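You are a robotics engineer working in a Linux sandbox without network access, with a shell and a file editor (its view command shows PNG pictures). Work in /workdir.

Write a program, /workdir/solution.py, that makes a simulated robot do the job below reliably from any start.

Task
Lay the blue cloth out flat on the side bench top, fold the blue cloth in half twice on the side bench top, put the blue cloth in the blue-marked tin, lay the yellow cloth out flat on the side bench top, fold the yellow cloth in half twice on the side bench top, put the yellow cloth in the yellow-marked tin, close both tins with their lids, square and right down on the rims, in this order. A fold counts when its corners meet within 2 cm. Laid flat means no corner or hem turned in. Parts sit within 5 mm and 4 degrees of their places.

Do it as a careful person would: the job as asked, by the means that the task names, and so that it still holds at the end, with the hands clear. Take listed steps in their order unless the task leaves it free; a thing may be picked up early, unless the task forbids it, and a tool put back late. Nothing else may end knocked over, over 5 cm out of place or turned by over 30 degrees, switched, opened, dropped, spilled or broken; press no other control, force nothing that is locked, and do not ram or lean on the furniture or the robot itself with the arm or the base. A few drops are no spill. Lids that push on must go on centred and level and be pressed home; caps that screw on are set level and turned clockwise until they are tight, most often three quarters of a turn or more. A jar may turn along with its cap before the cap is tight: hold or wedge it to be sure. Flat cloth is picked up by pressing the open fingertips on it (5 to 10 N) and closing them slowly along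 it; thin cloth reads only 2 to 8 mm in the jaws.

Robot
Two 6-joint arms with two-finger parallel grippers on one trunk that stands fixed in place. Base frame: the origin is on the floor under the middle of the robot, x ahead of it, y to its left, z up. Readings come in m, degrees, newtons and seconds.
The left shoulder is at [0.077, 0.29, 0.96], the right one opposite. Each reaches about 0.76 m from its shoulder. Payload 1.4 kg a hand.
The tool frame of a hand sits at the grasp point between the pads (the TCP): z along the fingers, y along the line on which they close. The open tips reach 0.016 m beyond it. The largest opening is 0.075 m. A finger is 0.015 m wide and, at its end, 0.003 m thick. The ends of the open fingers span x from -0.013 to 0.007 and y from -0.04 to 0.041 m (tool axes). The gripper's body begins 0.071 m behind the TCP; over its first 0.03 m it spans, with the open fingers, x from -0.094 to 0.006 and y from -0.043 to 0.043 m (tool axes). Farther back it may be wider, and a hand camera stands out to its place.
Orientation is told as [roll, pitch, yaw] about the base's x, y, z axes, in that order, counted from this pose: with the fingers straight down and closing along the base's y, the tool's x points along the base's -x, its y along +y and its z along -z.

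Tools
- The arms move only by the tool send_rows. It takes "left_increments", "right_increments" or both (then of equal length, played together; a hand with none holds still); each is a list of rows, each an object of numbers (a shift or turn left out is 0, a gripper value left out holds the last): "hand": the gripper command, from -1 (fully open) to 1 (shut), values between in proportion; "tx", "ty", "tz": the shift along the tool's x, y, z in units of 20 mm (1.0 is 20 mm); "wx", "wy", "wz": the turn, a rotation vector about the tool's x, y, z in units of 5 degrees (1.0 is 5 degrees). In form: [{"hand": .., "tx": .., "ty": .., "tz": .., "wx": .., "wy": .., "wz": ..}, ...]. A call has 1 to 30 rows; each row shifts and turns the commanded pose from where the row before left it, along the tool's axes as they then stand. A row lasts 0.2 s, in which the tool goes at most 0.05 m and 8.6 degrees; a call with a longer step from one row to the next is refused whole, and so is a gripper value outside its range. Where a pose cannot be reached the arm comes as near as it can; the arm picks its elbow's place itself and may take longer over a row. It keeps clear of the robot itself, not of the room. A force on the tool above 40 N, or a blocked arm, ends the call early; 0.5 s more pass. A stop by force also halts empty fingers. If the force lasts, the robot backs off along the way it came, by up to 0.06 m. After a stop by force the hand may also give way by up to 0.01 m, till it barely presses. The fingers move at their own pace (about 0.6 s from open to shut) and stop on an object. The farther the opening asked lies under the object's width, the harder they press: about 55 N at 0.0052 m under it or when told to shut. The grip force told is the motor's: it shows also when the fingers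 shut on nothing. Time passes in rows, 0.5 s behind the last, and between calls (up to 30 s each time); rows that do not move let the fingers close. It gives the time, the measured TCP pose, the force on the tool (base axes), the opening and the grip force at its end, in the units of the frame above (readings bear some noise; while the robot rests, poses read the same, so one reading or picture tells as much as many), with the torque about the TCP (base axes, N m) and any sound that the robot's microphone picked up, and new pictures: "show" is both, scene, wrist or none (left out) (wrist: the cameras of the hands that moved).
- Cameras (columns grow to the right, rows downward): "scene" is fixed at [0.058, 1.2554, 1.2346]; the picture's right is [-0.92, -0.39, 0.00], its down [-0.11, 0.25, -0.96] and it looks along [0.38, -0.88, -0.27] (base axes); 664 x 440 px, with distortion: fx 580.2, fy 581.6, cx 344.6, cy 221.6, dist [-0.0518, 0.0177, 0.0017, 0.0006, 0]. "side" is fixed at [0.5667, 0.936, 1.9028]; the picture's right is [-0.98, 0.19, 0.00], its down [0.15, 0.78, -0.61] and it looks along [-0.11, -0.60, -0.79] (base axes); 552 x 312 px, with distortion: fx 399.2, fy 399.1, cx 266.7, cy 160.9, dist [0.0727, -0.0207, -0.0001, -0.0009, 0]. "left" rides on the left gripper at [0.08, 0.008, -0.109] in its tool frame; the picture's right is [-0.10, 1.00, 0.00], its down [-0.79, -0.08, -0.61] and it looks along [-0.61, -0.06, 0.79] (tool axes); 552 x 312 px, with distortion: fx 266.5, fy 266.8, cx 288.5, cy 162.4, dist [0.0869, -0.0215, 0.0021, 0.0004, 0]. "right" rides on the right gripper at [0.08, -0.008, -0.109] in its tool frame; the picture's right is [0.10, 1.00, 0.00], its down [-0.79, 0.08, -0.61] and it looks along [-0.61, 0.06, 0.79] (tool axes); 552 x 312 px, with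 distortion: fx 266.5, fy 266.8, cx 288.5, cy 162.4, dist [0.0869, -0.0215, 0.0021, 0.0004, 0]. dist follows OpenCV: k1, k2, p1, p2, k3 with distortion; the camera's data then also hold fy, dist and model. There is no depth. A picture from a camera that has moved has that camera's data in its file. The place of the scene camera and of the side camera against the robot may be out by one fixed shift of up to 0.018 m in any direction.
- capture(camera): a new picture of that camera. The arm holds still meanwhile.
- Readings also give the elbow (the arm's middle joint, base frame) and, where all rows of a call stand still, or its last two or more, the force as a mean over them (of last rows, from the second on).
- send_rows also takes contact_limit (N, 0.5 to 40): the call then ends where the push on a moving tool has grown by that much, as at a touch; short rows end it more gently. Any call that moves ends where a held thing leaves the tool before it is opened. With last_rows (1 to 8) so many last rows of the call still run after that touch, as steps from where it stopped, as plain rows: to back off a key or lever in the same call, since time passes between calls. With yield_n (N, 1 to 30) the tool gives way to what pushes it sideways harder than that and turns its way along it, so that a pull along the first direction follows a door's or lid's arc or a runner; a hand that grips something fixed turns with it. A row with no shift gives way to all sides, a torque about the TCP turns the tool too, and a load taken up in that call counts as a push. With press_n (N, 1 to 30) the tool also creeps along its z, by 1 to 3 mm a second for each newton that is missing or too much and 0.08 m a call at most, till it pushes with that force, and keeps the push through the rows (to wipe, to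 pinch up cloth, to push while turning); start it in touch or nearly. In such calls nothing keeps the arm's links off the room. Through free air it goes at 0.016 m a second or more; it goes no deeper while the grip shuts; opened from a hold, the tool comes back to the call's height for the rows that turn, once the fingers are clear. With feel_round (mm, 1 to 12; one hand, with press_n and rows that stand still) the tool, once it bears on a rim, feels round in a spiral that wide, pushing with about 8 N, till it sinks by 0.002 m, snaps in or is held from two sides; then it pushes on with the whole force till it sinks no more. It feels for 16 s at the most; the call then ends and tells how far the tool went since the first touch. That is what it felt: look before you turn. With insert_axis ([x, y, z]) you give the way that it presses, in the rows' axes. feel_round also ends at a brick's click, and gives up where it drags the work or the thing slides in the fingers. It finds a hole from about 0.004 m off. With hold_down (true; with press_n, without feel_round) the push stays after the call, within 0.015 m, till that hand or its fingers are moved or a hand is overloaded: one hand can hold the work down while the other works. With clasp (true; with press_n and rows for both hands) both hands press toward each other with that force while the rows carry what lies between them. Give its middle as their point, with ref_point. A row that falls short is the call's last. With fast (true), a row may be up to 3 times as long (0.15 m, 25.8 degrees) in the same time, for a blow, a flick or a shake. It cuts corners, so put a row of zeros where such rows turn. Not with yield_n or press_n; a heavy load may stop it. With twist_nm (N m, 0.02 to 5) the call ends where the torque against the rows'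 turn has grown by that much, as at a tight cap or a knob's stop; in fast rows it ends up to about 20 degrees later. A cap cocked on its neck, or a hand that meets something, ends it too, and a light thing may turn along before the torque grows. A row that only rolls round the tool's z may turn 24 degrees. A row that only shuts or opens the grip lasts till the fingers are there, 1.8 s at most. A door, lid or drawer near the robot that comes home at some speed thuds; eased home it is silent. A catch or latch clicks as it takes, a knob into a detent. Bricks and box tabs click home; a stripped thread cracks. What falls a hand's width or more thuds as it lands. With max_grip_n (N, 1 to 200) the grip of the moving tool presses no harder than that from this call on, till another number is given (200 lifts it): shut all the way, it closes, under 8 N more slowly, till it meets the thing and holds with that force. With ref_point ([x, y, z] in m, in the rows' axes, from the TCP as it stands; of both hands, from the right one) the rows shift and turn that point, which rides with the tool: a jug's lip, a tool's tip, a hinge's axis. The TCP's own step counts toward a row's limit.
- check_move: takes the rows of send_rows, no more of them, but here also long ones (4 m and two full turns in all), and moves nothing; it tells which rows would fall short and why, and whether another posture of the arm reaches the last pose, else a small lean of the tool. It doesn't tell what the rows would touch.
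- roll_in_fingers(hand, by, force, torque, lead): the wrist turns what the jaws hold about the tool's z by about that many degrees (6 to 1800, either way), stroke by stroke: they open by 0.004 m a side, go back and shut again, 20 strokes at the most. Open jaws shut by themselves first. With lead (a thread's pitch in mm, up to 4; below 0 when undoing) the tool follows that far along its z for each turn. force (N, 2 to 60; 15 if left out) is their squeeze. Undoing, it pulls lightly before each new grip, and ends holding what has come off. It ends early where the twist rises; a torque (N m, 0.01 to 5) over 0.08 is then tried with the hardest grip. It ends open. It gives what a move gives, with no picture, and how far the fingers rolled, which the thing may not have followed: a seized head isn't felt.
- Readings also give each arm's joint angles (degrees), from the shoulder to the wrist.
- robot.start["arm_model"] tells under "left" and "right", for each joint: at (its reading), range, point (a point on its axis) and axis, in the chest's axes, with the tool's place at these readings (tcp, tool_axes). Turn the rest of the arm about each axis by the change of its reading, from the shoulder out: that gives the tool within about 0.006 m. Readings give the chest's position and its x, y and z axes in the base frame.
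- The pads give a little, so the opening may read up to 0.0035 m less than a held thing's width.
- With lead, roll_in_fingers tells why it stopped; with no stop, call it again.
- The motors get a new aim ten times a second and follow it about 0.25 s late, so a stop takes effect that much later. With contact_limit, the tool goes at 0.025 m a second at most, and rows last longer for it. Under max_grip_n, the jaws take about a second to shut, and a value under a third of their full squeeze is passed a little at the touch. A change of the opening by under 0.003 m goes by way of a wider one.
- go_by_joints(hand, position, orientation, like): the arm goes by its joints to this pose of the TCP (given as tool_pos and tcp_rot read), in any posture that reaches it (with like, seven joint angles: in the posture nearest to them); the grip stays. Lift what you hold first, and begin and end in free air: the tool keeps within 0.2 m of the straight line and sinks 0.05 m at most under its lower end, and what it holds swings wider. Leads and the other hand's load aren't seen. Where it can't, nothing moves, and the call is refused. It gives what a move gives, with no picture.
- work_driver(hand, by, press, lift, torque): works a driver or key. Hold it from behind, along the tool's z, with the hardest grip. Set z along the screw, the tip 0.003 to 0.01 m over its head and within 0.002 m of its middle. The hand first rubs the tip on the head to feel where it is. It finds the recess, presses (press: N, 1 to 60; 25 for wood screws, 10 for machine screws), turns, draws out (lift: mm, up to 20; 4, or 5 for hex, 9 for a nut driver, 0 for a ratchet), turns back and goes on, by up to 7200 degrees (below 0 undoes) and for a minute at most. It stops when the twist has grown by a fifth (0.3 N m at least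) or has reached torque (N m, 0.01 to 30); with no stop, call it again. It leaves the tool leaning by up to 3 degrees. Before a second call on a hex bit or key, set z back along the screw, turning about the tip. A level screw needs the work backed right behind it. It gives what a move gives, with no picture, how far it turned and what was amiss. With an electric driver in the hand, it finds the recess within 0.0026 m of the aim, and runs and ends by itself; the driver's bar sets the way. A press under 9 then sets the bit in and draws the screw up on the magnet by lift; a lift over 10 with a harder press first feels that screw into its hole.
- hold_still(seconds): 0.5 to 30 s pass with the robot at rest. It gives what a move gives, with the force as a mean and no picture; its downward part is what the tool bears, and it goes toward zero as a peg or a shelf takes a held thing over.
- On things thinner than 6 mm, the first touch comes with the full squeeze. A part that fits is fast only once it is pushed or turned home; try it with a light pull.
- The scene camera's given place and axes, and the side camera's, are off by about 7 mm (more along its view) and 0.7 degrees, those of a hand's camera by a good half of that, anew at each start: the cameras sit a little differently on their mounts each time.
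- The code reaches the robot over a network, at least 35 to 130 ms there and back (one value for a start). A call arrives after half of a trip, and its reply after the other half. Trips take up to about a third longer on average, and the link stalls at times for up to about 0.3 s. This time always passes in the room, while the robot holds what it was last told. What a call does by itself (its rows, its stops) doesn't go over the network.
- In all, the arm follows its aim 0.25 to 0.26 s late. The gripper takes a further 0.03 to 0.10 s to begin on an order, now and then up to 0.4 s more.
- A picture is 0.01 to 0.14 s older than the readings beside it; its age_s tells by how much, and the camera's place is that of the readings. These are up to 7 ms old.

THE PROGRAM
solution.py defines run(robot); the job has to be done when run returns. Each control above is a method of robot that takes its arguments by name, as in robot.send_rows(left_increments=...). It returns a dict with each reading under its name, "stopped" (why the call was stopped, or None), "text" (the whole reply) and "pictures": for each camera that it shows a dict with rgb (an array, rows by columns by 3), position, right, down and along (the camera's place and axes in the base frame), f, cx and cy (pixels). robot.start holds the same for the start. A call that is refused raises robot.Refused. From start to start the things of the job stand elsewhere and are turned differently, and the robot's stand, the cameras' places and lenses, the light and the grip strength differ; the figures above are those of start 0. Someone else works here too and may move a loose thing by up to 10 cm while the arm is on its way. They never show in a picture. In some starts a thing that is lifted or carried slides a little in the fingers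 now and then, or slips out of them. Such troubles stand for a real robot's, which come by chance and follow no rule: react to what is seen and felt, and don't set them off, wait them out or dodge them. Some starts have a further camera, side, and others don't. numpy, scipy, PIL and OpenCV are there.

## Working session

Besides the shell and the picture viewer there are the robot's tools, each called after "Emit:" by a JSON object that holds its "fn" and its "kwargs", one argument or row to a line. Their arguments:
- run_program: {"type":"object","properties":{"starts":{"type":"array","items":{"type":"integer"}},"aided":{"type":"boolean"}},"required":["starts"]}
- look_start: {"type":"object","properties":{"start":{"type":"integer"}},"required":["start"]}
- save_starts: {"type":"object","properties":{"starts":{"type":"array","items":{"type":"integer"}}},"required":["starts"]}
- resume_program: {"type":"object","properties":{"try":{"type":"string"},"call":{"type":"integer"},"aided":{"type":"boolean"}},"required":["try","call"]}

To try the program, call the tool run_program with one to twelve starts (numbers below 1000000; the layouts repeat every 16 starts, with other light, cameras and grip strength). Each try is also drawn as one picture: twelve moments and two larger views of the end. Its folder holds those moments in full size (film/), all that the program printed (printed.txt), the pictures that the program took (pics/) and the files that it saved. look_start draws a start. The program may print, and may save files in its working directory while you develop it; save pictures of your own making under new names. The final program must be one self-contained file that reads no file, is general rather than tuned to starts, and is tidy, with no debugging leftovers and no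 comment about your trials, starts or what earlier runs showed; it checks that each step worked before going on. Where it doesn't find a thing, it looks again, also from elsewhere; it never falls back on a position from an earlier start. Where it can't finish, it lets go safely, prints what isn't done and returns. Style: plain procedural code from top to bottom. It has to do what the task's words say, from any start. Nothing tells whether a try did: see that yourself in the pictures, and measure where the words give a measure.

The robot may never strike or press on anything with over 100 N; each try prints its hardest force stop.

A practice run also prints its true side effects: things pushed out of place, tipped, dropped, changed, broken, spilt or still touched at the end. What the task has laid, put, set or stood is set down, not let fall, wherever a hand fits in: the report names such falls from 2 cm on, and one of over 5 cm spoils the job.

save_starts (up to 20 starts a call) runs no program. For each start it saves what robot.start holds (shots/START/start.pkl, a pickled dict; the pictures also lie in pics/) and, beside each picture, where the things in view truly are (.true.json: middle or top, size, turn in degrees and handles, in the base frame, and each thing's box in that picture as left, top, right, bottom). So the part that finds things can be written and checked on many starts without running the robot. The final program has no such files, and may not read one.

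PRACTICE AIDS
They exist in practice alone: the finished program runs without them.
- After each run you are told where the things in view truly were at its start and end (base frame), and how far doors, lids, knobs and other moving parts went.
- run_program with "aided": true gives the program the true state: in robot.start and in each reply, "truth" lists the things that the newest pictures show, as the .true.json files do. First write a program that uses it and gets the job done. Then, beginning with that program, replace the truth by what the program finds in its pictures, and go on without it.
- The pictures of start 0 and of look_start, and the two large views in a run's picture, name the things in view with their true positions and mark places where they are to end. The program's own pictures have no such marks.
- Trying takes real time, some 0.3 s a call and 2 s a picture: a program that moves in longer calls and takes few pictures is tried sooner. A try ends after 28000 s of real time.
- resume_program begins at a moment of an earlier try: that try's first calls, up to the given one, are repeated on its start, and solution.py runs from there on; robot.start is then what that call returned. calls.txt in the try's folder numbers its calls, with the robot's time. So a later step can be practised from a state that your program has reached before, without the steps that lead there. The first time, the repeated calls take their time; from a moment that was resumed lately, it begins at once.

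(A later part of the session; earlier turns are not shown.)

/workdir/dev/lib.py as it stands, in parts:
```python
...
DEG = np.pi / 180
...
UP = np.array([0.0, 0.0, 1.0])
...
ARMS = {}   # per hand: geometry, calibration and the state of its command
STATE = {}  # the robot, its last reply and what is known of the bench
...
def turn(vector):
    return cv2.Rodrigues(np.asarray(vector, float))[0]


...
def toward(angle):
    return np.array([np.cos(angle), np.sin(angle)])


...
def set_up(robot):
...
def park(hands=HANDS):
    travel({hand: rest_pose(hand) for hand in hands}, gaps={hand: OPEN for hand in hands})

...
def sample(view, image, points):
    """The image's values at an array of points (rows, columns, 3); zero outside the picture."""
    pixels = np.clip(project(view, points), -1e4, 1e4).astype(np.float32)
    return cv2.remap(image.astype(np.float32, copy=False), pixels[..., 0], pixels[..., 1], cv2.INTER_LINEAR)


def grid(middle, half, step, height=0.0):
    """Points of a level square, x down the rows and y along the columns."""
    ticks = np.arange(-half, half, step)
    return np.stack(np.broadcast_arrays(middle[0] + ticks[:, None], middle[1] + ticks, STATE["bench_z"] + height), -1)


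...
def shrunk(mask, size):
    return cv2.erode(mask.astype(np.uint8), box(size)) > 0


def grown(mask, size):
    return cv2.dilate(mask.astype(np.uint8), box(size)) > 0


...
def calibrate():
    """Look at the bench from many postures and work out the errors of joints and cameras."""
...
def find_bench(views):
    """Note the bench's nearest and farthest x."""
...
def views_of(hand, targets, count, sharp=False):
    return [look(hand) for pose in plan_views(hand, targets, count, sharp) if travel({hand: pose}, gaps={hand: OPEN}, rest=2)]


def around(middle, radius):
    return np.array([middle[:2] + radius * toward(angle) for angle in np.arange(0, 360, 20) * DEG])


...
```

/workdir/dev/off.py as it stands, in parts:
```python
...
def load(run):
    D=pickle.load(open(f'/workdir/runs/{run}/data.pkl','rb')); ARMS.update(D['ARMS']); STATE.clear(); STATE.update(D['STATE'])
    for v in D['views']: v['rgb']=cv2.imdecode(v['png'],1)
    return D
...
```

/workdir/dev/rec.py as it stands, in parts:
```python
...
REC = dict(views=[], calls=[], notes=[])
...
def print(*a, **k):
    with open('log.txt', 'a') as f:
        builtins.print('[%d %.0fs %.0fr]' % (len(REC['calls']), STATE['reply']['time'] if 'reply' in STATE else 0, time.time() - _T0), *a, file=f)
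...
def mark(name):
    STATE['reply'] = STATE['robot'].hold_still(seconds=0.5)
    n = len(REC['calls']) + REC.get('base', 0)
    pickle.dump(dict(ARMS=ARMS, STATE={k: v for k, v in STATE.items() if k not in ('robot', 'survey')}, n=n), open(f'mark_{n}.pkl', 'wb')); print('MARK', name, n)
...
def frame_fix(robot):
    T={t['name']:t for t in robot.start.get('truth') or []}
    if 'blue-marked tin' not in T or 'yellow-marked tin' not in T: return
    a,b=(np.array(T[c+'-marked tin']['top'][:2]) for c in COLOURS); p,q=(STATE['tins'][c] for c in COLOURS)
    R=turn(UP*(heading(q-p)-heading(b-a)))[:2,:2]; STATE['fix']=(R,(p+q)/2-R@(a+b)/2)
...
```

```bash
cd /workdir; cat old/p6_fold.py; echo -------; sed -n 1,200p dev/p6_fold.py | diff - old/p6_fold.py; cat dev/rec.py dev/x_flat.py dev/x_f1.py dev/build.py dev/L dev/off.py dev/ortho.py dev/film.py
```

```text
# ---------------------------------------------------------------- folding

def outline_corners(shape):
    """The outline's farthest points along its diagonals: near right, far right, far left, near left."""
    quad = find_quad(shape)
    ways = [unit(quad[k] - quad[k - 1]) + unit(quad[k] - quad[(k + 1) % 4]) for k in range(4)]
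    return np.array([shape["outline"][(shape["outline"] @ way).argmax()] for way in ways])


def find_lower_corners(colour, expected):
    """The corners (left, right) of the hem that has come to lie on the bench, and how clearly they show."""
    views, corners, scores = [look(hand) for hand in HANDS], [], []
    for hand in HANDS:
        points = grid(expected + [0, SIDE[hand] * CLOTH / 2], 0.09, MAP_STEP, 0.002)[:, ::-SIDE[hand]]
        seen = np.sum([[sample(view, mask, points) * (3 if view["hand"] == hand else 1) for mask in cloth_and_ground(view, colour)]
                       for view in views], axis=0)
        cloth, bare = (cv2.blur(part / np.maximum(seen.sum(0), 1), (20, 20)) for part in seen)
        score = cloth[50:-30, 50:-30] + (bare[30:-50, 50:-30] + bare[50:-30, 30:-50]) / 2
        row, column = np.unravel_index(score.argmax(), score.shape)
        corners.append(points[40 + row, 40 + column, :2])
        scores.append(score.max())
    print("lower corners", np.round(np.array(corners) * 1e3).tolist(), np.round(scores, 2), "expected", np.round(expected * 1e3))
    return np.array(corners), min(scores)


def first_fold(colour, shape):
    """Lift the cloth by its near hem, lay the lower half down, turn back and lay the held hem on the lower one."""
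    corners = outline_corners(shape)
    plan = plan_hold(shape, [(0, corners[0], corners[3], 0, True)], ways=[-1])
    if plan is None or not pinch_in_turn(colour, plan):
        return False
    MARK(plan)
    return lay_doubled(colour, plan)


def lay_doubled(colour, plan):
    plan["width"] = max(span(), distance(*map(jaws, plan["grips"].values()))) + 0.004
    beyond = turn(plan["twist"] * UP)[:2, :2] @ np.mean([grip["target"] - jaws(grip) for grip in plan["grips"].values()], axis=0)
    x, y = work_spot(colour, CLOTH / 2, 0.08) - [CLOTH / 4, 0]
    if not hang(plan, x - 0.025, y, CLOTH + 0.015):
        return False
    rep("hang")
    for _ in range(3):
        if not carry([edge_at(plan, x + ahead, y, up) for ahead, up in (
                (-0.025, CLOTH + 0.01), (-0.015, 0.225), (0.035, 0.205), (0.075, 0.18), (0.125, 0.135))], stride=0.016, rest=2):
            return False
        lower, score = find_lower_corners(colour, np.array([x, y + beyond[1]]))
        rep("landed")
        if score > 1.6 and abs(distance(*lower) - CLOTH) < 0.025:
            break
    else:
        return False
    twist = heading(lower[0] - lower[1]) - np.pi / 2
    route = [edge_at(plan, *(lower.mean(0) - [0, beyond[1]] + toward(twist) * ahead), up, twist, lean * DEG) for ahead, up, lean in (
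        (0.105, 0.115, 0), (0.125, 0.085, 0), (0.09, 0.085, 15), (0.05, 0.052, 30), (0.03, 0.022, 30), (0.02, 0.008, 30))]
    if not carry(route, stride=0.012):
        return False
    rep("over")
    let_go(plan)
    rep("fold1")
    return True


def lift_edge(hand, colour, shape, first, last, layers):
    """Scoop up the edge between two corners with all its layers; return the grip, or None."""
    yaw = heading(last - first)
    yaw -= np.pi * np.round((yaw - heading(first - ARMS[hand]["base"][:2])) / np.pi)
    grip = make_grip(hand, shape, 0.55 * first + 0.45 * last, yaw, layers)
    for _ in range(3 if grip else 0):
        if not pinch(colour, {hand: grip}):
            return None
        outer, inner = grip["bite"]
        inward = unit(inner - outer)
        if not carry([{hand: here(hand, 0.05, inward * 0.02)}], stride=0.012, rest=2):
            return None
        view = look(hand)
        strip = np.array([[above(outer + inward * depth + unit(first - last) * aside, 0.001) for depth in np.arange(0.012, 0.034, 0.002)]
                          for aside in np.arange(-0.02, 0.04, 0.002)])
        cloth, bare = (sample(view, mask, strip).mean() for mask in cloth_and_ground(view, colour))
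        print("left behind: cloth %.2f bare %.2f gap %.1f" % (cloth, bare, STATE["reply"][hand + "_finger_gap"] * 1e3))
        rep("lifted")
        if cloth < 0.25 * bare:
            return grip
        carry([{hand: tip_pose(inner + inward * 0.006, 0.005, grip["rotation"])}], stride=0.012)
        release({hand: -inward * 0.015})
    return None


def second_fold(colour, shape):
    """Turn the right half over on to the left one; the hand rolls so that the hems unfold as it lets go."""
    corners = outline_corners(shape)
    grip = lift_edge("left", colour, shape, corners[0], corners[1], 2)
    if grip is None:
        return False
    start = grip["bite"][1]
    way = unit(corners[3] - corners[0])
    length = 2 * ((corners[0] + corners[3]) / 2 - start) @ way + 0.006
    rotation = attitude(heading(way) - np.pi / 2)
    route = [{"left": leant(tip_pose(start + way * ahead, up, rotation), roll * DEG, heading(-way))} for ahead, up, roll in (
        (0.055, 0.075, 5), (length / 2, 0.088, 20), (length - 0.055, 0.078, 35), (length - 0.022, 0.052, 45),
        (length - 0.004, 0.025, 45), (length, 0.01, 45), (length + 0.022, 0.03, 45), (length + 0.022, 0.08, 10))]
    if not carry(route[:-2], stride=0.012, rest=1):
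        return False
    rep("over")
    move({"left": here("left", 0.016)}, gaps={"left": 0.02}, rest=2, free=False)
    carry(route[-2:], stride=0.012)
    rep("fold2")
    return True


def stow(colour, shape):
    """Take the folded cloth by its open long edge and trail it into its tin."""
    corners = outline_corners(shape)
    park(["left"])
    if lift_edge("right", colour, shape, corners[3], corners[0], 4) is None:
        return False
    tin = STATE["tins"][colour]
    route = [{"right": leant(tip_pose(tin + [-0.005, aside], up, attitude(0)), roll * DEG, -np.pi / 2)} for aside, up, roll in (
        (-0.035, 0.165, 10), (-0.035, 0.095, 10), (-0.02, 0.07, 15), (0.018, 0.03, 20), (0.027, 0.01, 20))]
    if not carry([{"right": here("right", 0.09, [0.03, 0])}, {"right": here("right", 0.165, [0.04, 0])}, route[0]], stride=0.02, rest=3):
        return False
    rep("hang")
    look("right")
    if not carry(route[1:], stride=0.012, rest=1):
        return False
    rep("in")
    look("right")
    slip_off({"right": np.array([0, 0.02])})
    rep("stowed")
    return True
-------
29,34c29,32
<     """Lift the cloth by its near corners, lay the lower half down, turn back and lay the held corners on the lower ones."""
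<     ends = outline_corners(shape)[[3, 0]]
<     twist = wrap(np.pi / 2 - heading(ends[0] - ends[1]))
<     plan = dict(yaws={hand: SIDE[hand] * SKEW for hand in HANDS}, twist=twist, first="right")
<     plan["grips"] = grips = {hand: make_grip(hand, shape, end, plan["yaws"][hand] - twist) for hand, end in zip(HANDS, ends)}
<     if not (all(grips.values()) and pinch_in_turn(colour, plan)):
---
>     """Lift the cloth by its near hem, lay the lower half down, turn back and lay the held hem on the lower one."""
>     corners = outline_corners(shape)
>     plan = plan_hold(shape, [(0, corners[0], corners[3], 0, True)], ways=[-1])
>     if plan is None or not pinch_in_turn(colour, plan):
36,39c34,40
<     rep("pinched")
<     inset = np.array([turn(twist * UP)[:2, :2] @ (grips[hand]["bite"][1] - grips[hand]["target"]) for hand in HANDS])
<     plan["width"] = CLOTH + inset[0, 1] - inset[1, 1] + 0.006
<     deep, aside = inset.mean(0)
---
>     MARK(plan)
>     return lay_doubled(colour, plan)
> 
> 
> def lay_doubled(colour, plan):
>     plan["width"] = max(span(), distance(*map(jaws, plan["grips"].values()))) + 0.004
>     beyond = turn(plan["twist"] * UP)[:2, :2] @ np.mean([grip["target"] - jaws(grip) for grip in plan["grips"].values()], axis=0)
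41c42
<     if not hang(plan, x - 0.025, y, CLOTH + 0.03 - deep):
---
>     if not hang(plan, x - 0.025, y, CLOTH + 0.015):
45,48c46,47
<         if not (carry([edge_at(plan, x + ahead, y, up - deep) for ahead, up in (
<                 (-0.025, CLOTH + 0.03), (-0.015, 0.245), (0.035, 0.225), (0.075, 0.2), (0.125, 0.155))], stride=0.016)
<                 and carry([edge_at(plan, x + ahead, y, up) for ahead, up in (
<                     (0.135, 0.12 - deep), (0.1, 0.105 - deep), (0.05 + deep, 0.055))], stride=0.012, rest=2)):
---
>         if not carry([edge_at(plan, x + ahead, y, up) for ahead, up in (
>                 (-0.025, CLOTH + 0.01), (-0.015, 0.225), (0.035, 0.205), (0.075, 0.18), (0.125, 0.135))], stride=0.016, rest=2):
50c49
<         lower, score = find_lower_corners(colour, np.array([x, y - aside]))
---
>         lower, score = find_lower_corners(colour, np.array([x, y + beyond[1]]))
52c51
<         if score > 1.6 and abs(distance(*lower) - CLOTH) < 0.015:
---
>         if score > 1.6 and abs(distance(*lower) - CLOTH) < 0.025:
57,59c56,58
<     plan["width"] -= 0.004
<     if not carry([edge_at(plan, *(lower.mean(0) + [0, aside] + toward(twist) * (deep + ahead)), up, twist) for ahead, up in (
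<             (0.02, 0.03), (0.004, 0.012), (0.002, 0.001))], stride=0.008):
---
>     route = [edge_at(plan, *(lower.mean(0) - [0, beyond[1]] + toward(twist) * ahead), up, twist, lean * DEG) for ahead, up, lean in (
>         (0.105, 0.115, 0), (0.125, 0.085, 0), (0.09, 0.085, 15), (0.05, 0.052, 30), (0.03, 0.022, 30), (0.02, 0.008, 30))]
>     if not carry(route, stride=0.012):
62c61
<     release({hand: toward(plan["yaws"][hand] + twist + SIDE[hand] * np.pi / 2) * 0.6 * PINCH_GAP for hand in HANDS}, push=4)
---
>     let_go(plan)

# ================= DEV ONLY =================
import os, pickle, time, sys, traceback, builtins, copy
REC = dict(views=[], calls=[], notes=[])
START = int(os.getcwd().split('start')[-1].split('_')[0]) if 'start' in os.getcwd() else -1
_T0 = time.time()
def print(*a, **k):
    with open('log.txt', 'a') as f:
        builtins.print('[%d %.0fs %.0fr]' % (len(REC['calls']), STATE['reply']['time'] if 'reply' in STATE else 0, time.time() - _T0), *a, file=f)
np.set_printoptions(precision=3, suppress=True, linewidth=200)
class Rec:
    def __init__(s, robot): s.r = robot; s.start = robot.start; s.Refused = robot.Refused
    def __getattr__(s, name):
        def call(**k):
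            try: out = getattr(s.r, name)(**k)
            except s.r.Refused:
                print('refused',name); raise
            REC['calls'].append(dict(name=name, out={a: b for a, b in out.items() if a not in ('pictures', 'text', 'truth')}, cmd={h:ARMS[h]['command'] for h in ARMS},by=[f.name for f in traceback.extract_stack()[-6:-1]]))
            if name == 'capture': REC['truth'] = out.get('truth')
            for line in out['text'].splitlines():
                if 'sound' in line or 'heard' in line or 'short' in line: print('   >>', line[:200])
            return out
        return call
_look = look
def keep(v, tag):
    d = {k: x for k, x in v.items() if k != 'rgb'}
    d.update(png=cv2.imencode('.png', v['rgb'])[1], tag=tag, colour=STATE.get('colour'), truth=REC.get('truth'), call=len(REC['calls']), time=STATE['reply']['time']); v['id'] = d['id'] = len(REC['views']); REC['views'].append(d)
def look(hand, tag=None):
    v = _look(hand); v['truth'] = REC.get('truth')
    keep(v, tag or '/'.join(f.name for f in traceback.extract_stack()[-4:-1] if f.name[0] != '<')); return v
def snap(cam, tag=''):
    v = dict(STATE['robot'].capture(camera=cam)['pictures'][cam]); v['hand'] = cam; keep(v, tag); return v
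def truth(name, cam='side', tag=None):
    for c in (cam, 'scene'):
        if c not in STATE['robot'].start['pictures'] and c == 'side' and not REC.get('resumed'): continue
        if tag: snap(c, tag)
        else: STATE['robot'].capture(camera=c)
        t = [t for t in REC['truth'] or [] if t['name'] == name]
        if t: return t if 'lid' in name else t[0]
def mark(name):
    STATE['reply'] = STATE['robot'].hold_still(seconds=0.5)
    n = len(REC['calls']) + REC.get('base', 0)
    pickle.dump(dict(ARMS=ARMS, STATE={k: v for k, v in STATE.items() if k not in ('robot', 'survey')}, n=n), open(f'mark_{n}.pkl', 'wb')); print('MARK', name, n)
def restore(robot, path):
    d = pickle.load(open('/workdir/runs/' + path, 'rb')); ARMS.update(d['ARMS']); STATE.update(d['STATE'], robot=robot); STATE.setdefault('tried',[]); REC.update(base=d['n'], resumed=True)
def dump():
    print('cpu %.0f'%time.process_time())
    pickle.dump(dict(REC, ARMS=ARMS, STATE={k: v for k, v in STATE.items() if k not in ('robot', 'survey')}), open('data.pkl', 'wb'))
def frame_fix(robot):
    T={t['name']:t for t in robot.start.get('truth') or []}
    if 'blue-marked tin' not in T or 'yellow-marked tin' not in T: return
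    a,b=(np.array(T[c+'-marked tin']['top'][:2]) for c in COLOURS); p,q=(STATE['tins'][c] for c in COLOURS)
    R=turn(UP*(heading(q-p)-heading(b-a)))[:2,:2]; STATE['fix']=(R,(p+q)/2-R@(a+b)/2)
def mine(P):
    P=np.array(P,float); R,t=STATE['fix']; return np.concatenate([P[...,:2]@R.T+t,P[...,2:]-0.73],-1)
def DEV(tag,grip=None):
    t=truth(STATE['colour']+' cloth',tag=None if grip is not None else tag,cam='side' if grip is not None else 'scene') if 'fix' in STATE else None
    c=np.full((4,3),np.nan) if t is None else mine(t['own_corners'])
    if grip is not None:
        d=np.linalg.norm(c[:,:2]-grip['target'],axis=1); r=STATE['reply']
        print('  pinch',tag,np.round(grip['target'],2),'yaw %.0f lean %.0f'%(grip['yaw']/DEG,np.arccos(-grip['rotation'][2,2]*.99999)/DEG),'corner',d.argmin(),'off %.0f'%(d.min()*1e3),fingers(tag,grip['bite'][1] if grip['layers'] else np.mean(grip['bite'],0),unit(grip['bite'][1]-grip['bite'][0])))
    elif t is not None and tag!='taut': print(tag,'open',t['lies_open'],'top %.0f'%((t['top_z']-.73)*1e3),'sides',np.round(np.linalg.norm(c-np.roll(c,1,0),axis=1)*1e3),'diag',np.round(np.linalg.norm(c[:2]-c[2:],axis=1)*1e3),'z',np.round(c[:,2]*1e3))
    return t
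_cloth_shape=cloth_shape
def cloth_shape(views,*a,**k):
    s=_cloth_shape(views,*a,**k); REC.setdefault('shapes',[]).append(([v.get('id') for v in views],a,k,sys._getframe(1).f_code.co_name)); return s
def begin(robot):
    set_up(robot); calibrate(); frame_fix(robot); find_bench(STATE['survey']); park(['right']); search_bench(); print('bench',STATE['near'],STATE['far'],{c:o.mean(0) for c,o in STATE['cloths'].items()}); mark('cal')
def rep(tag):
    t=truth(STATE['colour']+' cloth',cam='scene',tag=tag) or truth(STATE['colour']+' cloth')
    if t: print(tag,'top %.0f'%((t['top_z']-.73)*1e3),np.round(mine(t['own_corners'])*1e3).astype(int).tolist(),t.get('lies_open'),[np.round((tip_of(measured(h))-above([0,0],0))*1e3).astype(int).tolist()+[STATE['reply'][h+'_finger_gap']] for h in HANDS if ARMS[h]['gap']==0])
    return t
def MARK(plan):
    STATE['plan']=plan; rep('pinched'); mark('pinched'); return True
def variant():
    import fcntl
    with open('/workdir/dev/queue.txt','r+') as f:
        fcntl.flock(f,fcntl.LOCK_EX); L=f.read().splitlines(); f.seek(0); f.truncate(); f.write('\n'.join(L[1:]))
    print('VARIANT',L[0]); return eval('dict(%s)'%L[0])
def fingers(hand,origin,inward):
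    p=measured(hand); r=STATE['reply']; g=r[hand+'_finger_gap']; y=p[1][:,1]*np.sign(p[1][:2,1]@inward); t=tip_of(p)-above(origin,0)
    o,i=t-y*g/2,t+y*g/2; F=np.array(r[hand+'_contact_force']); T=np.array(r[hand+'_ft_torque'])
    return 'gap %.1f tilt %.1f outer %.0f,%.1f inner %.0f,%.1f F %.0f,%.0f T %.2f'%(g*1e3,np.arcsin(y[2])/DEG,o[:2]@inward*1e3,o[2]*1e3,i[:2]@inward*1e3,i[2]*1e3,F[:2]@inward,F[2],T[:2]@[inward[1],-inward[0]])

ROUNDS=7
def run(robot):
    begin(robot); STATE['colour']=colour='blue'
    STATE['shape']=shape=lay_flat(colour); mark('flat')
    if shape is None or not first_fold(colour,shape): return
    park(['right']); STATE['shape']=shape=survey_cloth(colour); print(np.round(outline_corners(shape)*1e3).tolist()); mark('fold1')
    if not second_fold(colour,shape): return
    STATE['shape']=shape=survey_cloth(colour); print(np.round(outline_corners(shape)*1e3).tolist()); mark('fold2')
    print(stow(colour,shape)); views_of('right',around(STATE['tins'][colour],0.08),2); mark('stowed')

def run(robot):
    V=variant(); restore(robot,V['m']); globals().update(SKEW=V['skew']*DEG); colour='blue'; shape=STATE['shape']
    if not first_fold(colour,shape): return
    park(['right']); STATE['shape']=shape=survey_cloth(colour); mark('fold1')
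import sys,glob
src=''.join(open(f).read() for f in sorted(glob.glob('/workdir/dev/p[0-9]_*.py')))
open('/workdir/dev/lib.py','w').write(src)
if len(sys.argv)>1 and sys.argv[1]=='lib': sys.exit()
if len(sys.argv)>1:
    src+=open('/workdir/dev/rec.py').read()+open(f'/workdir/dev/{sys.argv[1]}.py').read()+'''
_run = run
def run(robot):
    try: _run(Rec(robot))
    except Exception: print(traceback.format_exc()); builtins.print('CRASH', traceback.format_exc()[-300:])
    finally: dump()
'''
open('/workdir/solution.py','w').write(src.rstrip()+'\n'); compile(src,'s','exec')
#!/bin/bash
# L runprefix [grep -E pattern] [width]
for d in /workdir/runs/$1*; do echo "== $(basename $d)"; grep -v "MARK\|>>" $d/log.txt | grep -E "${2:-.}" | sed 's/ [0-9]*s [0-9]*r\]/]/g; s/np.float64//g; s/\. / /g; s/  */ /g; s/; the commanded pose.*//' | cut -c1-${3:-160}; done
import sys,glob,pickle,os; sys.path.insert(0,'/workdir/dev')
import lib; from lib import *
from sheet import sheet,label
np.set_printoptions(precision=3,suppress=True,linewidth=200)
def runs(pat): return sorted(os.path.basename(os.path.dirname(f)) for f in glob.glob(f'/workdir/runs/{pat}*/data.pkl'))
def load(run):
    D=pickle.load(open(f'/workdir/runs/{run}/data.pkl','rb')); ARMS.update(D['ARMS']); STATE.clear(); STATE.update(D['STATE'])
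    for v in D['views']: v['rgb']=cv2.imdecode(v['png'],1)
    return D
def tr(v,name):
    t=[t for t in v['truth'] or [] if t['name']==name]; return t[0] if t else None
if __name__=='__main__':
    ims=[]
    for r in (runs(sys.argv[1][:-1]) if sys.argv[1][-1]=='*' else sys.argv[1].split(',')):
        D=load(r); cond=sys.argv[2] if len(sys.argv)>2 else 'True'
        ims+=[label(s['rgb'],f"{r[4:]} {i} {s['tag'][-30:]}") for i,s in enumerate(D['views']) if eval(cond,dict(i=i,n=len(D['views']),cam=s['hand'],tag=s['tag'],call=s['call']))]
    sheet(ims,int(sys.argv[3]) if len(sys.argv)>3 else 3,'/workdir/view/a.png',int(sys.argv[4]) if len(sys.argv)>4 else 480)
from off import *
def mine(P):
    P=np.array(P,float); R,t=STATE['fix']; return P[...,:2]@R.T+t
def surveys(D):
    S=[s for s in D['shapes'] if s[3]=='survey_cloth']
    return [s for s,n in zip(S,S[1:]+[None]) if n is None or n[0][0]!=s[0][0]]
def ortho(D,s,half=0.15,px=300):
    V=[D['views'][i] for i in s[0]]; col=s[1][0]; sh=cloth_shape(V,*s[1],**s[2])
    if sh is None: return np.zeros((px,px,3),np.uint8),None,V
    mid=(sh['outline'].min(0)+sh['outline'].max(0))/2; half=min(half,np.ptp(sh['outline'],axis=0).max()/2+0.02); step=2*half/px; P=grid(mid,half,step,0.002)
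    W=[];I=[]
    for v in V:
        way=v['place']-P; w=sample(v,np.pad(~grown(ARMS[v['hand']]['fingers'],9)[2:-2,2:-2],2),P)*(way[...,2]*.25**3/(way*way).sum(2)**2)**6
        im=sample(v,v['rgb'],P); im*=170/np.median(v['rgb'][tint(v,col)].max(1)) if tint(v,col).any() else 1
        W.append(w[...,None]); I.append(im)
    im=np.clip((np.array(I)*W).sum(0)/(np.sum(W,0)+1e-20),0,255).astype(np.uint8)[:px,:px].copy()
    t=[tr(v,col+' cloth') for v in V]; t=[x for x in t if x]
    if t and 'fix' in STATE:
        for c in mine(t[-1]['own_corners']):
            r,cc=(c-P[0,0,:2])/step; cv2.circle(im,(int(cc),int(r)),2,(255,0,0),-1)
    return np.ascontiguousarray(im[::-1,::-1]),sh,V
if __name__=='__main__':
    ims=[]; cols=int(sys.argv[3]); px=int(sys.argv[4])
    for r in (runs(sys.argv[1][:-1]) if sys.argv[1][-1]=='*' else [sys.argv[1][:3]+'_start'+x for x in sys.argv[1][4:].split(',')]):
        D=load(r); S=surveys(D)
        for i,s in enumerate(S):
            if eval(sys.argv[2],dict(i=i,n=len(S),call=D['views'][s[0][-1]]['call'],tag=D['views'][s[0][-1]]['tag'],col=s[1][0])):
                im,sh,V=ortho(D,s,px=px); ims.append(label(im,f"{r[9:]} #{i} [{V[-1]['call']}]"))
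    sheet(ims,cols,'/workdir/view/a.png',px)
import sys,glob,cv2; sys.path.insert(0,'/workdir/dev')
from sheet import sheet,label
F=sorted(glob.glob(f'/workdir/runs/{sys.argv[1]}/film/*.png')); I=eval(sys.argv[2])
sheet([label(cv2.imread(F[i])[...,::-1].copy(),F[i].split('/')[-1]) for i in I],3,'/workdir/view/a.png',450)
```

View /workdir/start0/pics/000_side.png

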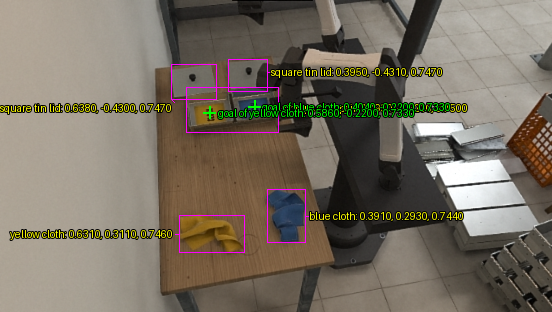

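```bash
cd /workdir; cp dev/p6_fold.py old/p6_tuft.py; cp old/p6_fold.py dev/p6_fold.py; python3 dev/build.py lib; ls runs | tr '\n' ' ' | cut -c1-600; echo; python3 - <<'E'
import json,glob
for f in sorted(glob.glob('/workdir/shots/0/pics/*side*.true.json')+glob.glob('/workdir/shots/0/*side*.true.json')):
    d=json.load(open(f)); 
    for t in (d if isinstance(d,list) else d.get('things',d)): print(t)
E
cat dev/x_tin.py; grep -l "" runs/00[5-7]*/log.txt | head -20; nproc; cd dev; python3 off.py '047_start0,047_start5,047_start8' "cam=='right' and 18<i<30 and i%4==0" 3 450
```

```text
002_start0 003_start2 003_start7 004_start2 005_start0 005_start1 005_start15 005_start3 005_start4 005_start6 006_start1 007_start0 007_start2 007_start4 007_start6 008_start0 008_start1 008_start2 008_start4 009_start0 009_start13 009_start2 009_start4 009_start6 009_start9 010_start4 011_start0 011_start1 011_start15 011_start2 011_start3 011_start4 011_start6 011_start9 012_start2 013_start2 014_start2 015_start2 016_start2 017_start2 018_start2 019_start2 020_start2 021_start2 022_start2 023_start2 024_start2 025_start2 026_start2 027_start2 028_start2 029_start2 030_start2 031_start2 032

{'name': 'blue cloth', 'centre': [0.391, 0.293, 0.744], 'corners': [[0.336, 0.218, 0.747], [0.436, 0.21, 0.742], [0.419, 0.382, 0.739], [0.364, 0.39, 0.733]], 'top_z': 0.771, 'own_corners': [[0.364, 0.39, 0.733], [0.393, 0.325, 0.731], [0.427, 0.254, 0.742], [0.334, 0.336, 0.731]], 'lies_open': 0.29, 'box': [267, 189, 305, 242]}
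{'name': 'side bench top', 'top': [0.534, -0.04, 0.73], 'size': [1.0, 0.508], 'yaw': -90.0}
{'name': 'blue-marked tin', 'top': [0.404, -0.22, 0.733], 'size': [0.154, 0.154], 'yaw': -90.0}
{'name': 'yellow cloth', 'centre': [0.631, 0.311, 0.746], 'corners': [[0.728, 0.233, 0.731], [0.727, 0.323, 0.756], [0.539, 0.385, 0.738], [0.57, 0.302, 0.756]], 'top_z': 0.785, 'own_corners': [[0.539, 0.385, 0.738], [0.576, 0.339, 0.731], [0.733, 0.276, 0.731], [0.698, 0.356, 0.732]], 'lies_open': 0.3, 'box': [179, 215, 244, 252]}
{'name': 'yellow-marked tin', 'top': [0.586, -0.22, 0.733], 'size': [0.154, 0.154], 'yaw': -90.0}
{'name': 'square tin lid', 'centre': [0.395, -0.431, 0.747], 'size': [0.177, 0.177, 0.035], 'yaw': -93.0, 'tilt': 0, 'foot_top_z': [0.73, 0.765], 'box': [228, 59, 267, 91]}
{'name': 'square tin lid', 'centre': [0.638, -0.43, 0.747], 'size': [0.177, 0.177, 0.035], 'yaw': 92.0, 'tilt': 0, 'foot_top_z': [0.73, 0.765], 'box': [171, 64, 216, 99]}
{'name': 'strapped tin pair', 'centre': [0.495, -0.22, 0.75], 'size': [0.167, 0.348, 0.04], 'yaw': -90.0, 'tilt': 0, 'foot_top_z': [0.73, 0.77], 'box': [186, 87, 278, 132]}

def run(robot):
    restore(robot,'030_start2/mark_298.pkl'); colour='blue'; hand='right'
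    shape=survey_cloth(colour,0.003); quad=find_quad(shape); print(np.round(quad*1e3).tolist()); park(['left'])
    target=(quad[0]+quad[1])/2
    grip=min(find_grips(hand,shape,target,True),key=lambda g:abs(wrap(g['yaw']-heading(quad[1]-quad[0]))))
    print(pinch(colour,{hand:grip})); rep('pinched'); look(hand,'p'); mark('p')
    tin=STATE['tins'][colour]; R=attitude(0); print(tin)
    P=lambda dy,h:{hand:tip_pose(tin+[0,dy],h,R)}
    carry([{hand:here(hand,0.08,[0,0.02])},{hand:here(hand,0.17,[0,0.03])},P(0.02,0.17)],stride=0.02,rest=3); rep('hang'); look(hand,'hang'); snap('side','hang')
    carry([P(0.025,0.11),P(0.02,0.09)],stride=0.016,rest=2); rep('touch'); look(hand,'touch')
    carry([P(-0.01,0.06),P(-0.04,0.02),P(-0.043,0.006)],stride=0.012,rest=2); rep('in'); look(hand,'in')
    release({hand:np.array([0,-0.008])},gap=0.03); rep('rel'); look(hand,'rel'); snap('side','rel')
    views_of(hand,around(tin,0.08),2); park(); mark('in')
runs/005_start0/log.txt
runs/005_start1/log.txt
runs/005_start15/log.txt
runs/005_start3/log.txt
runs/005_start4/log.txt
runs/005_start6/log.txt
runs/006_start1/log.txt
runs/007_start0/log.txt
runs/007_start2/log.txt
runs/007_start4/log.txt
runs/007_start6/log.txt
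2
```

View /workdir/view/a.png

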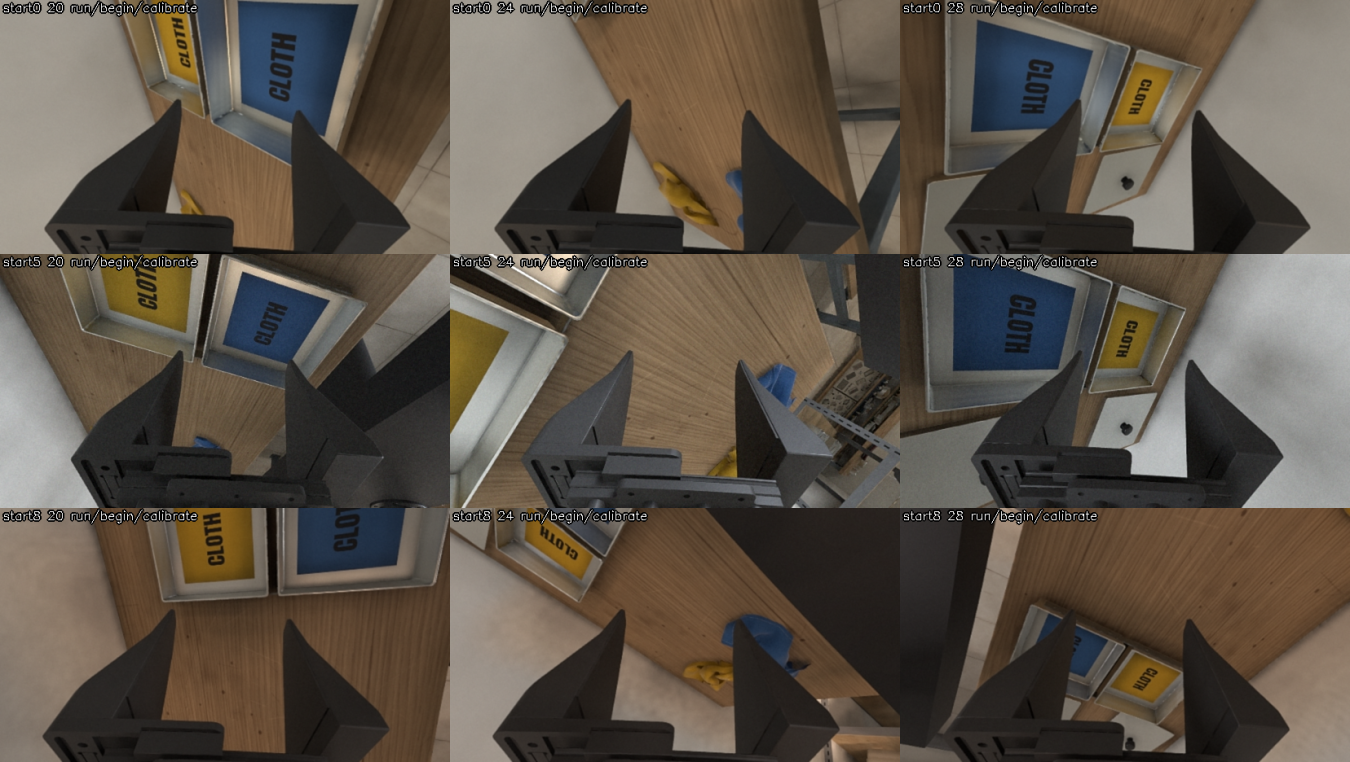

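```bash
cd /workdir; cat > dev/p7_lids.py <<'E'


# ---------------------------------------------------------------- tins and lids

LID, LID_TOP, SKIRT = 0.177, 0.013, 0.011
KNOB = 0.031  # height of the knob's head over the lid's lower edge


def edge_map(views, points):
    """How much paler each point is than its surroundings, as a mean over the views."""
    total, count = 0, 0
    for view in views:
        clear = shrunk(sample(view, ~grown(view.get("hidden", ARMS[view["hand"]]["fingers"]), 7), points) > 0.99, 3).astype(np.float32)
        pale = sample(view, np.log(view["rgb"][..., 2] + 10.0), points) * clear
        total += np.clip(pale - cv2.GaussianBlur(pale, (0, 0), 4) / (cv2.GaussianBlur(clear, (0, 0), 4) + 1e-3), -0.25, 0.25) * clear
        count += clear
    return total / np.maximum(count, 1)


def fit_squares(views, middle, yaws, reach, height, side, offsets=(0.0,)):
    """Middle, yaw and contrast of a row of pale squares at this height, sought within reach of a place."""
    ticks = np.arange(-0.42, 0.421, 0.02) * side
    bands = np.array([[[toward(way) * (side / 2 + out) + toward(way + np.pi / 2) * tick + [offset, 0]
                        for way in np.arange(4) * np.pi / 2 for tick in ticks] for offset in offsets]
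                      for out in (-0.0015, 0.0015)]).reshape(2, -1, 2)
    extent = 0.75 * side + max(offsets)
    for step in (0.002, 0.0005):
        points = grid(middle, extent + reach, step, height)
        edges, found = edge_map(views, points), []
        for yaw in yaws:
            pattern = np.zeros((2 * int(extent / step) + 1,) * 2, np.float32)
            for band, sign in zip(bands @ turn(yaw * UP)[:2, :2].T, (1, -1)):
                np.add.at(pattern, tuple(np.round(band / step).astype(int).T + len(pattern) // 2), sign / len(band))
            _, contrast, _, (column, row) = cv2.minMaxLoc(cv2.matchTemplate(edges, pattern, cv2.TM_CCORR))
            found.append((contrast, yaw, *points[row + len(pattern) // 2, column + len(pattern) // 2, :2]))
        contrast, yaw, *middle = max(found)
        yaws, reach = yaw + np.arange(-1.25, 1.3, 0.25) * DEG, 0.004
    return np.array(middle), yaw, contrast
E
cat > dev/x_lv.py <<'E'

def run(robot):
    set_up(robot); calibrate(); frame_fix(robot); find_bench(STATE['survey']); park(['left']); mark('cal')
    a,b=STATE['tins'].values(); m=(a+b)/2
    for tag,T,n in (('tins',np.vstack([around(a,0.11),around(b,0.11)]),3),('near',around(m+[-0.1,-0.21],0.13),2),('far',around(m+[0.14,-0.21],0.13),2)):
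        for v in views_of('right',T,n): REC['views'][v['id']]['tag']=tag
E
python3 dev/build.py x_lv
```

```text
(no output)
```

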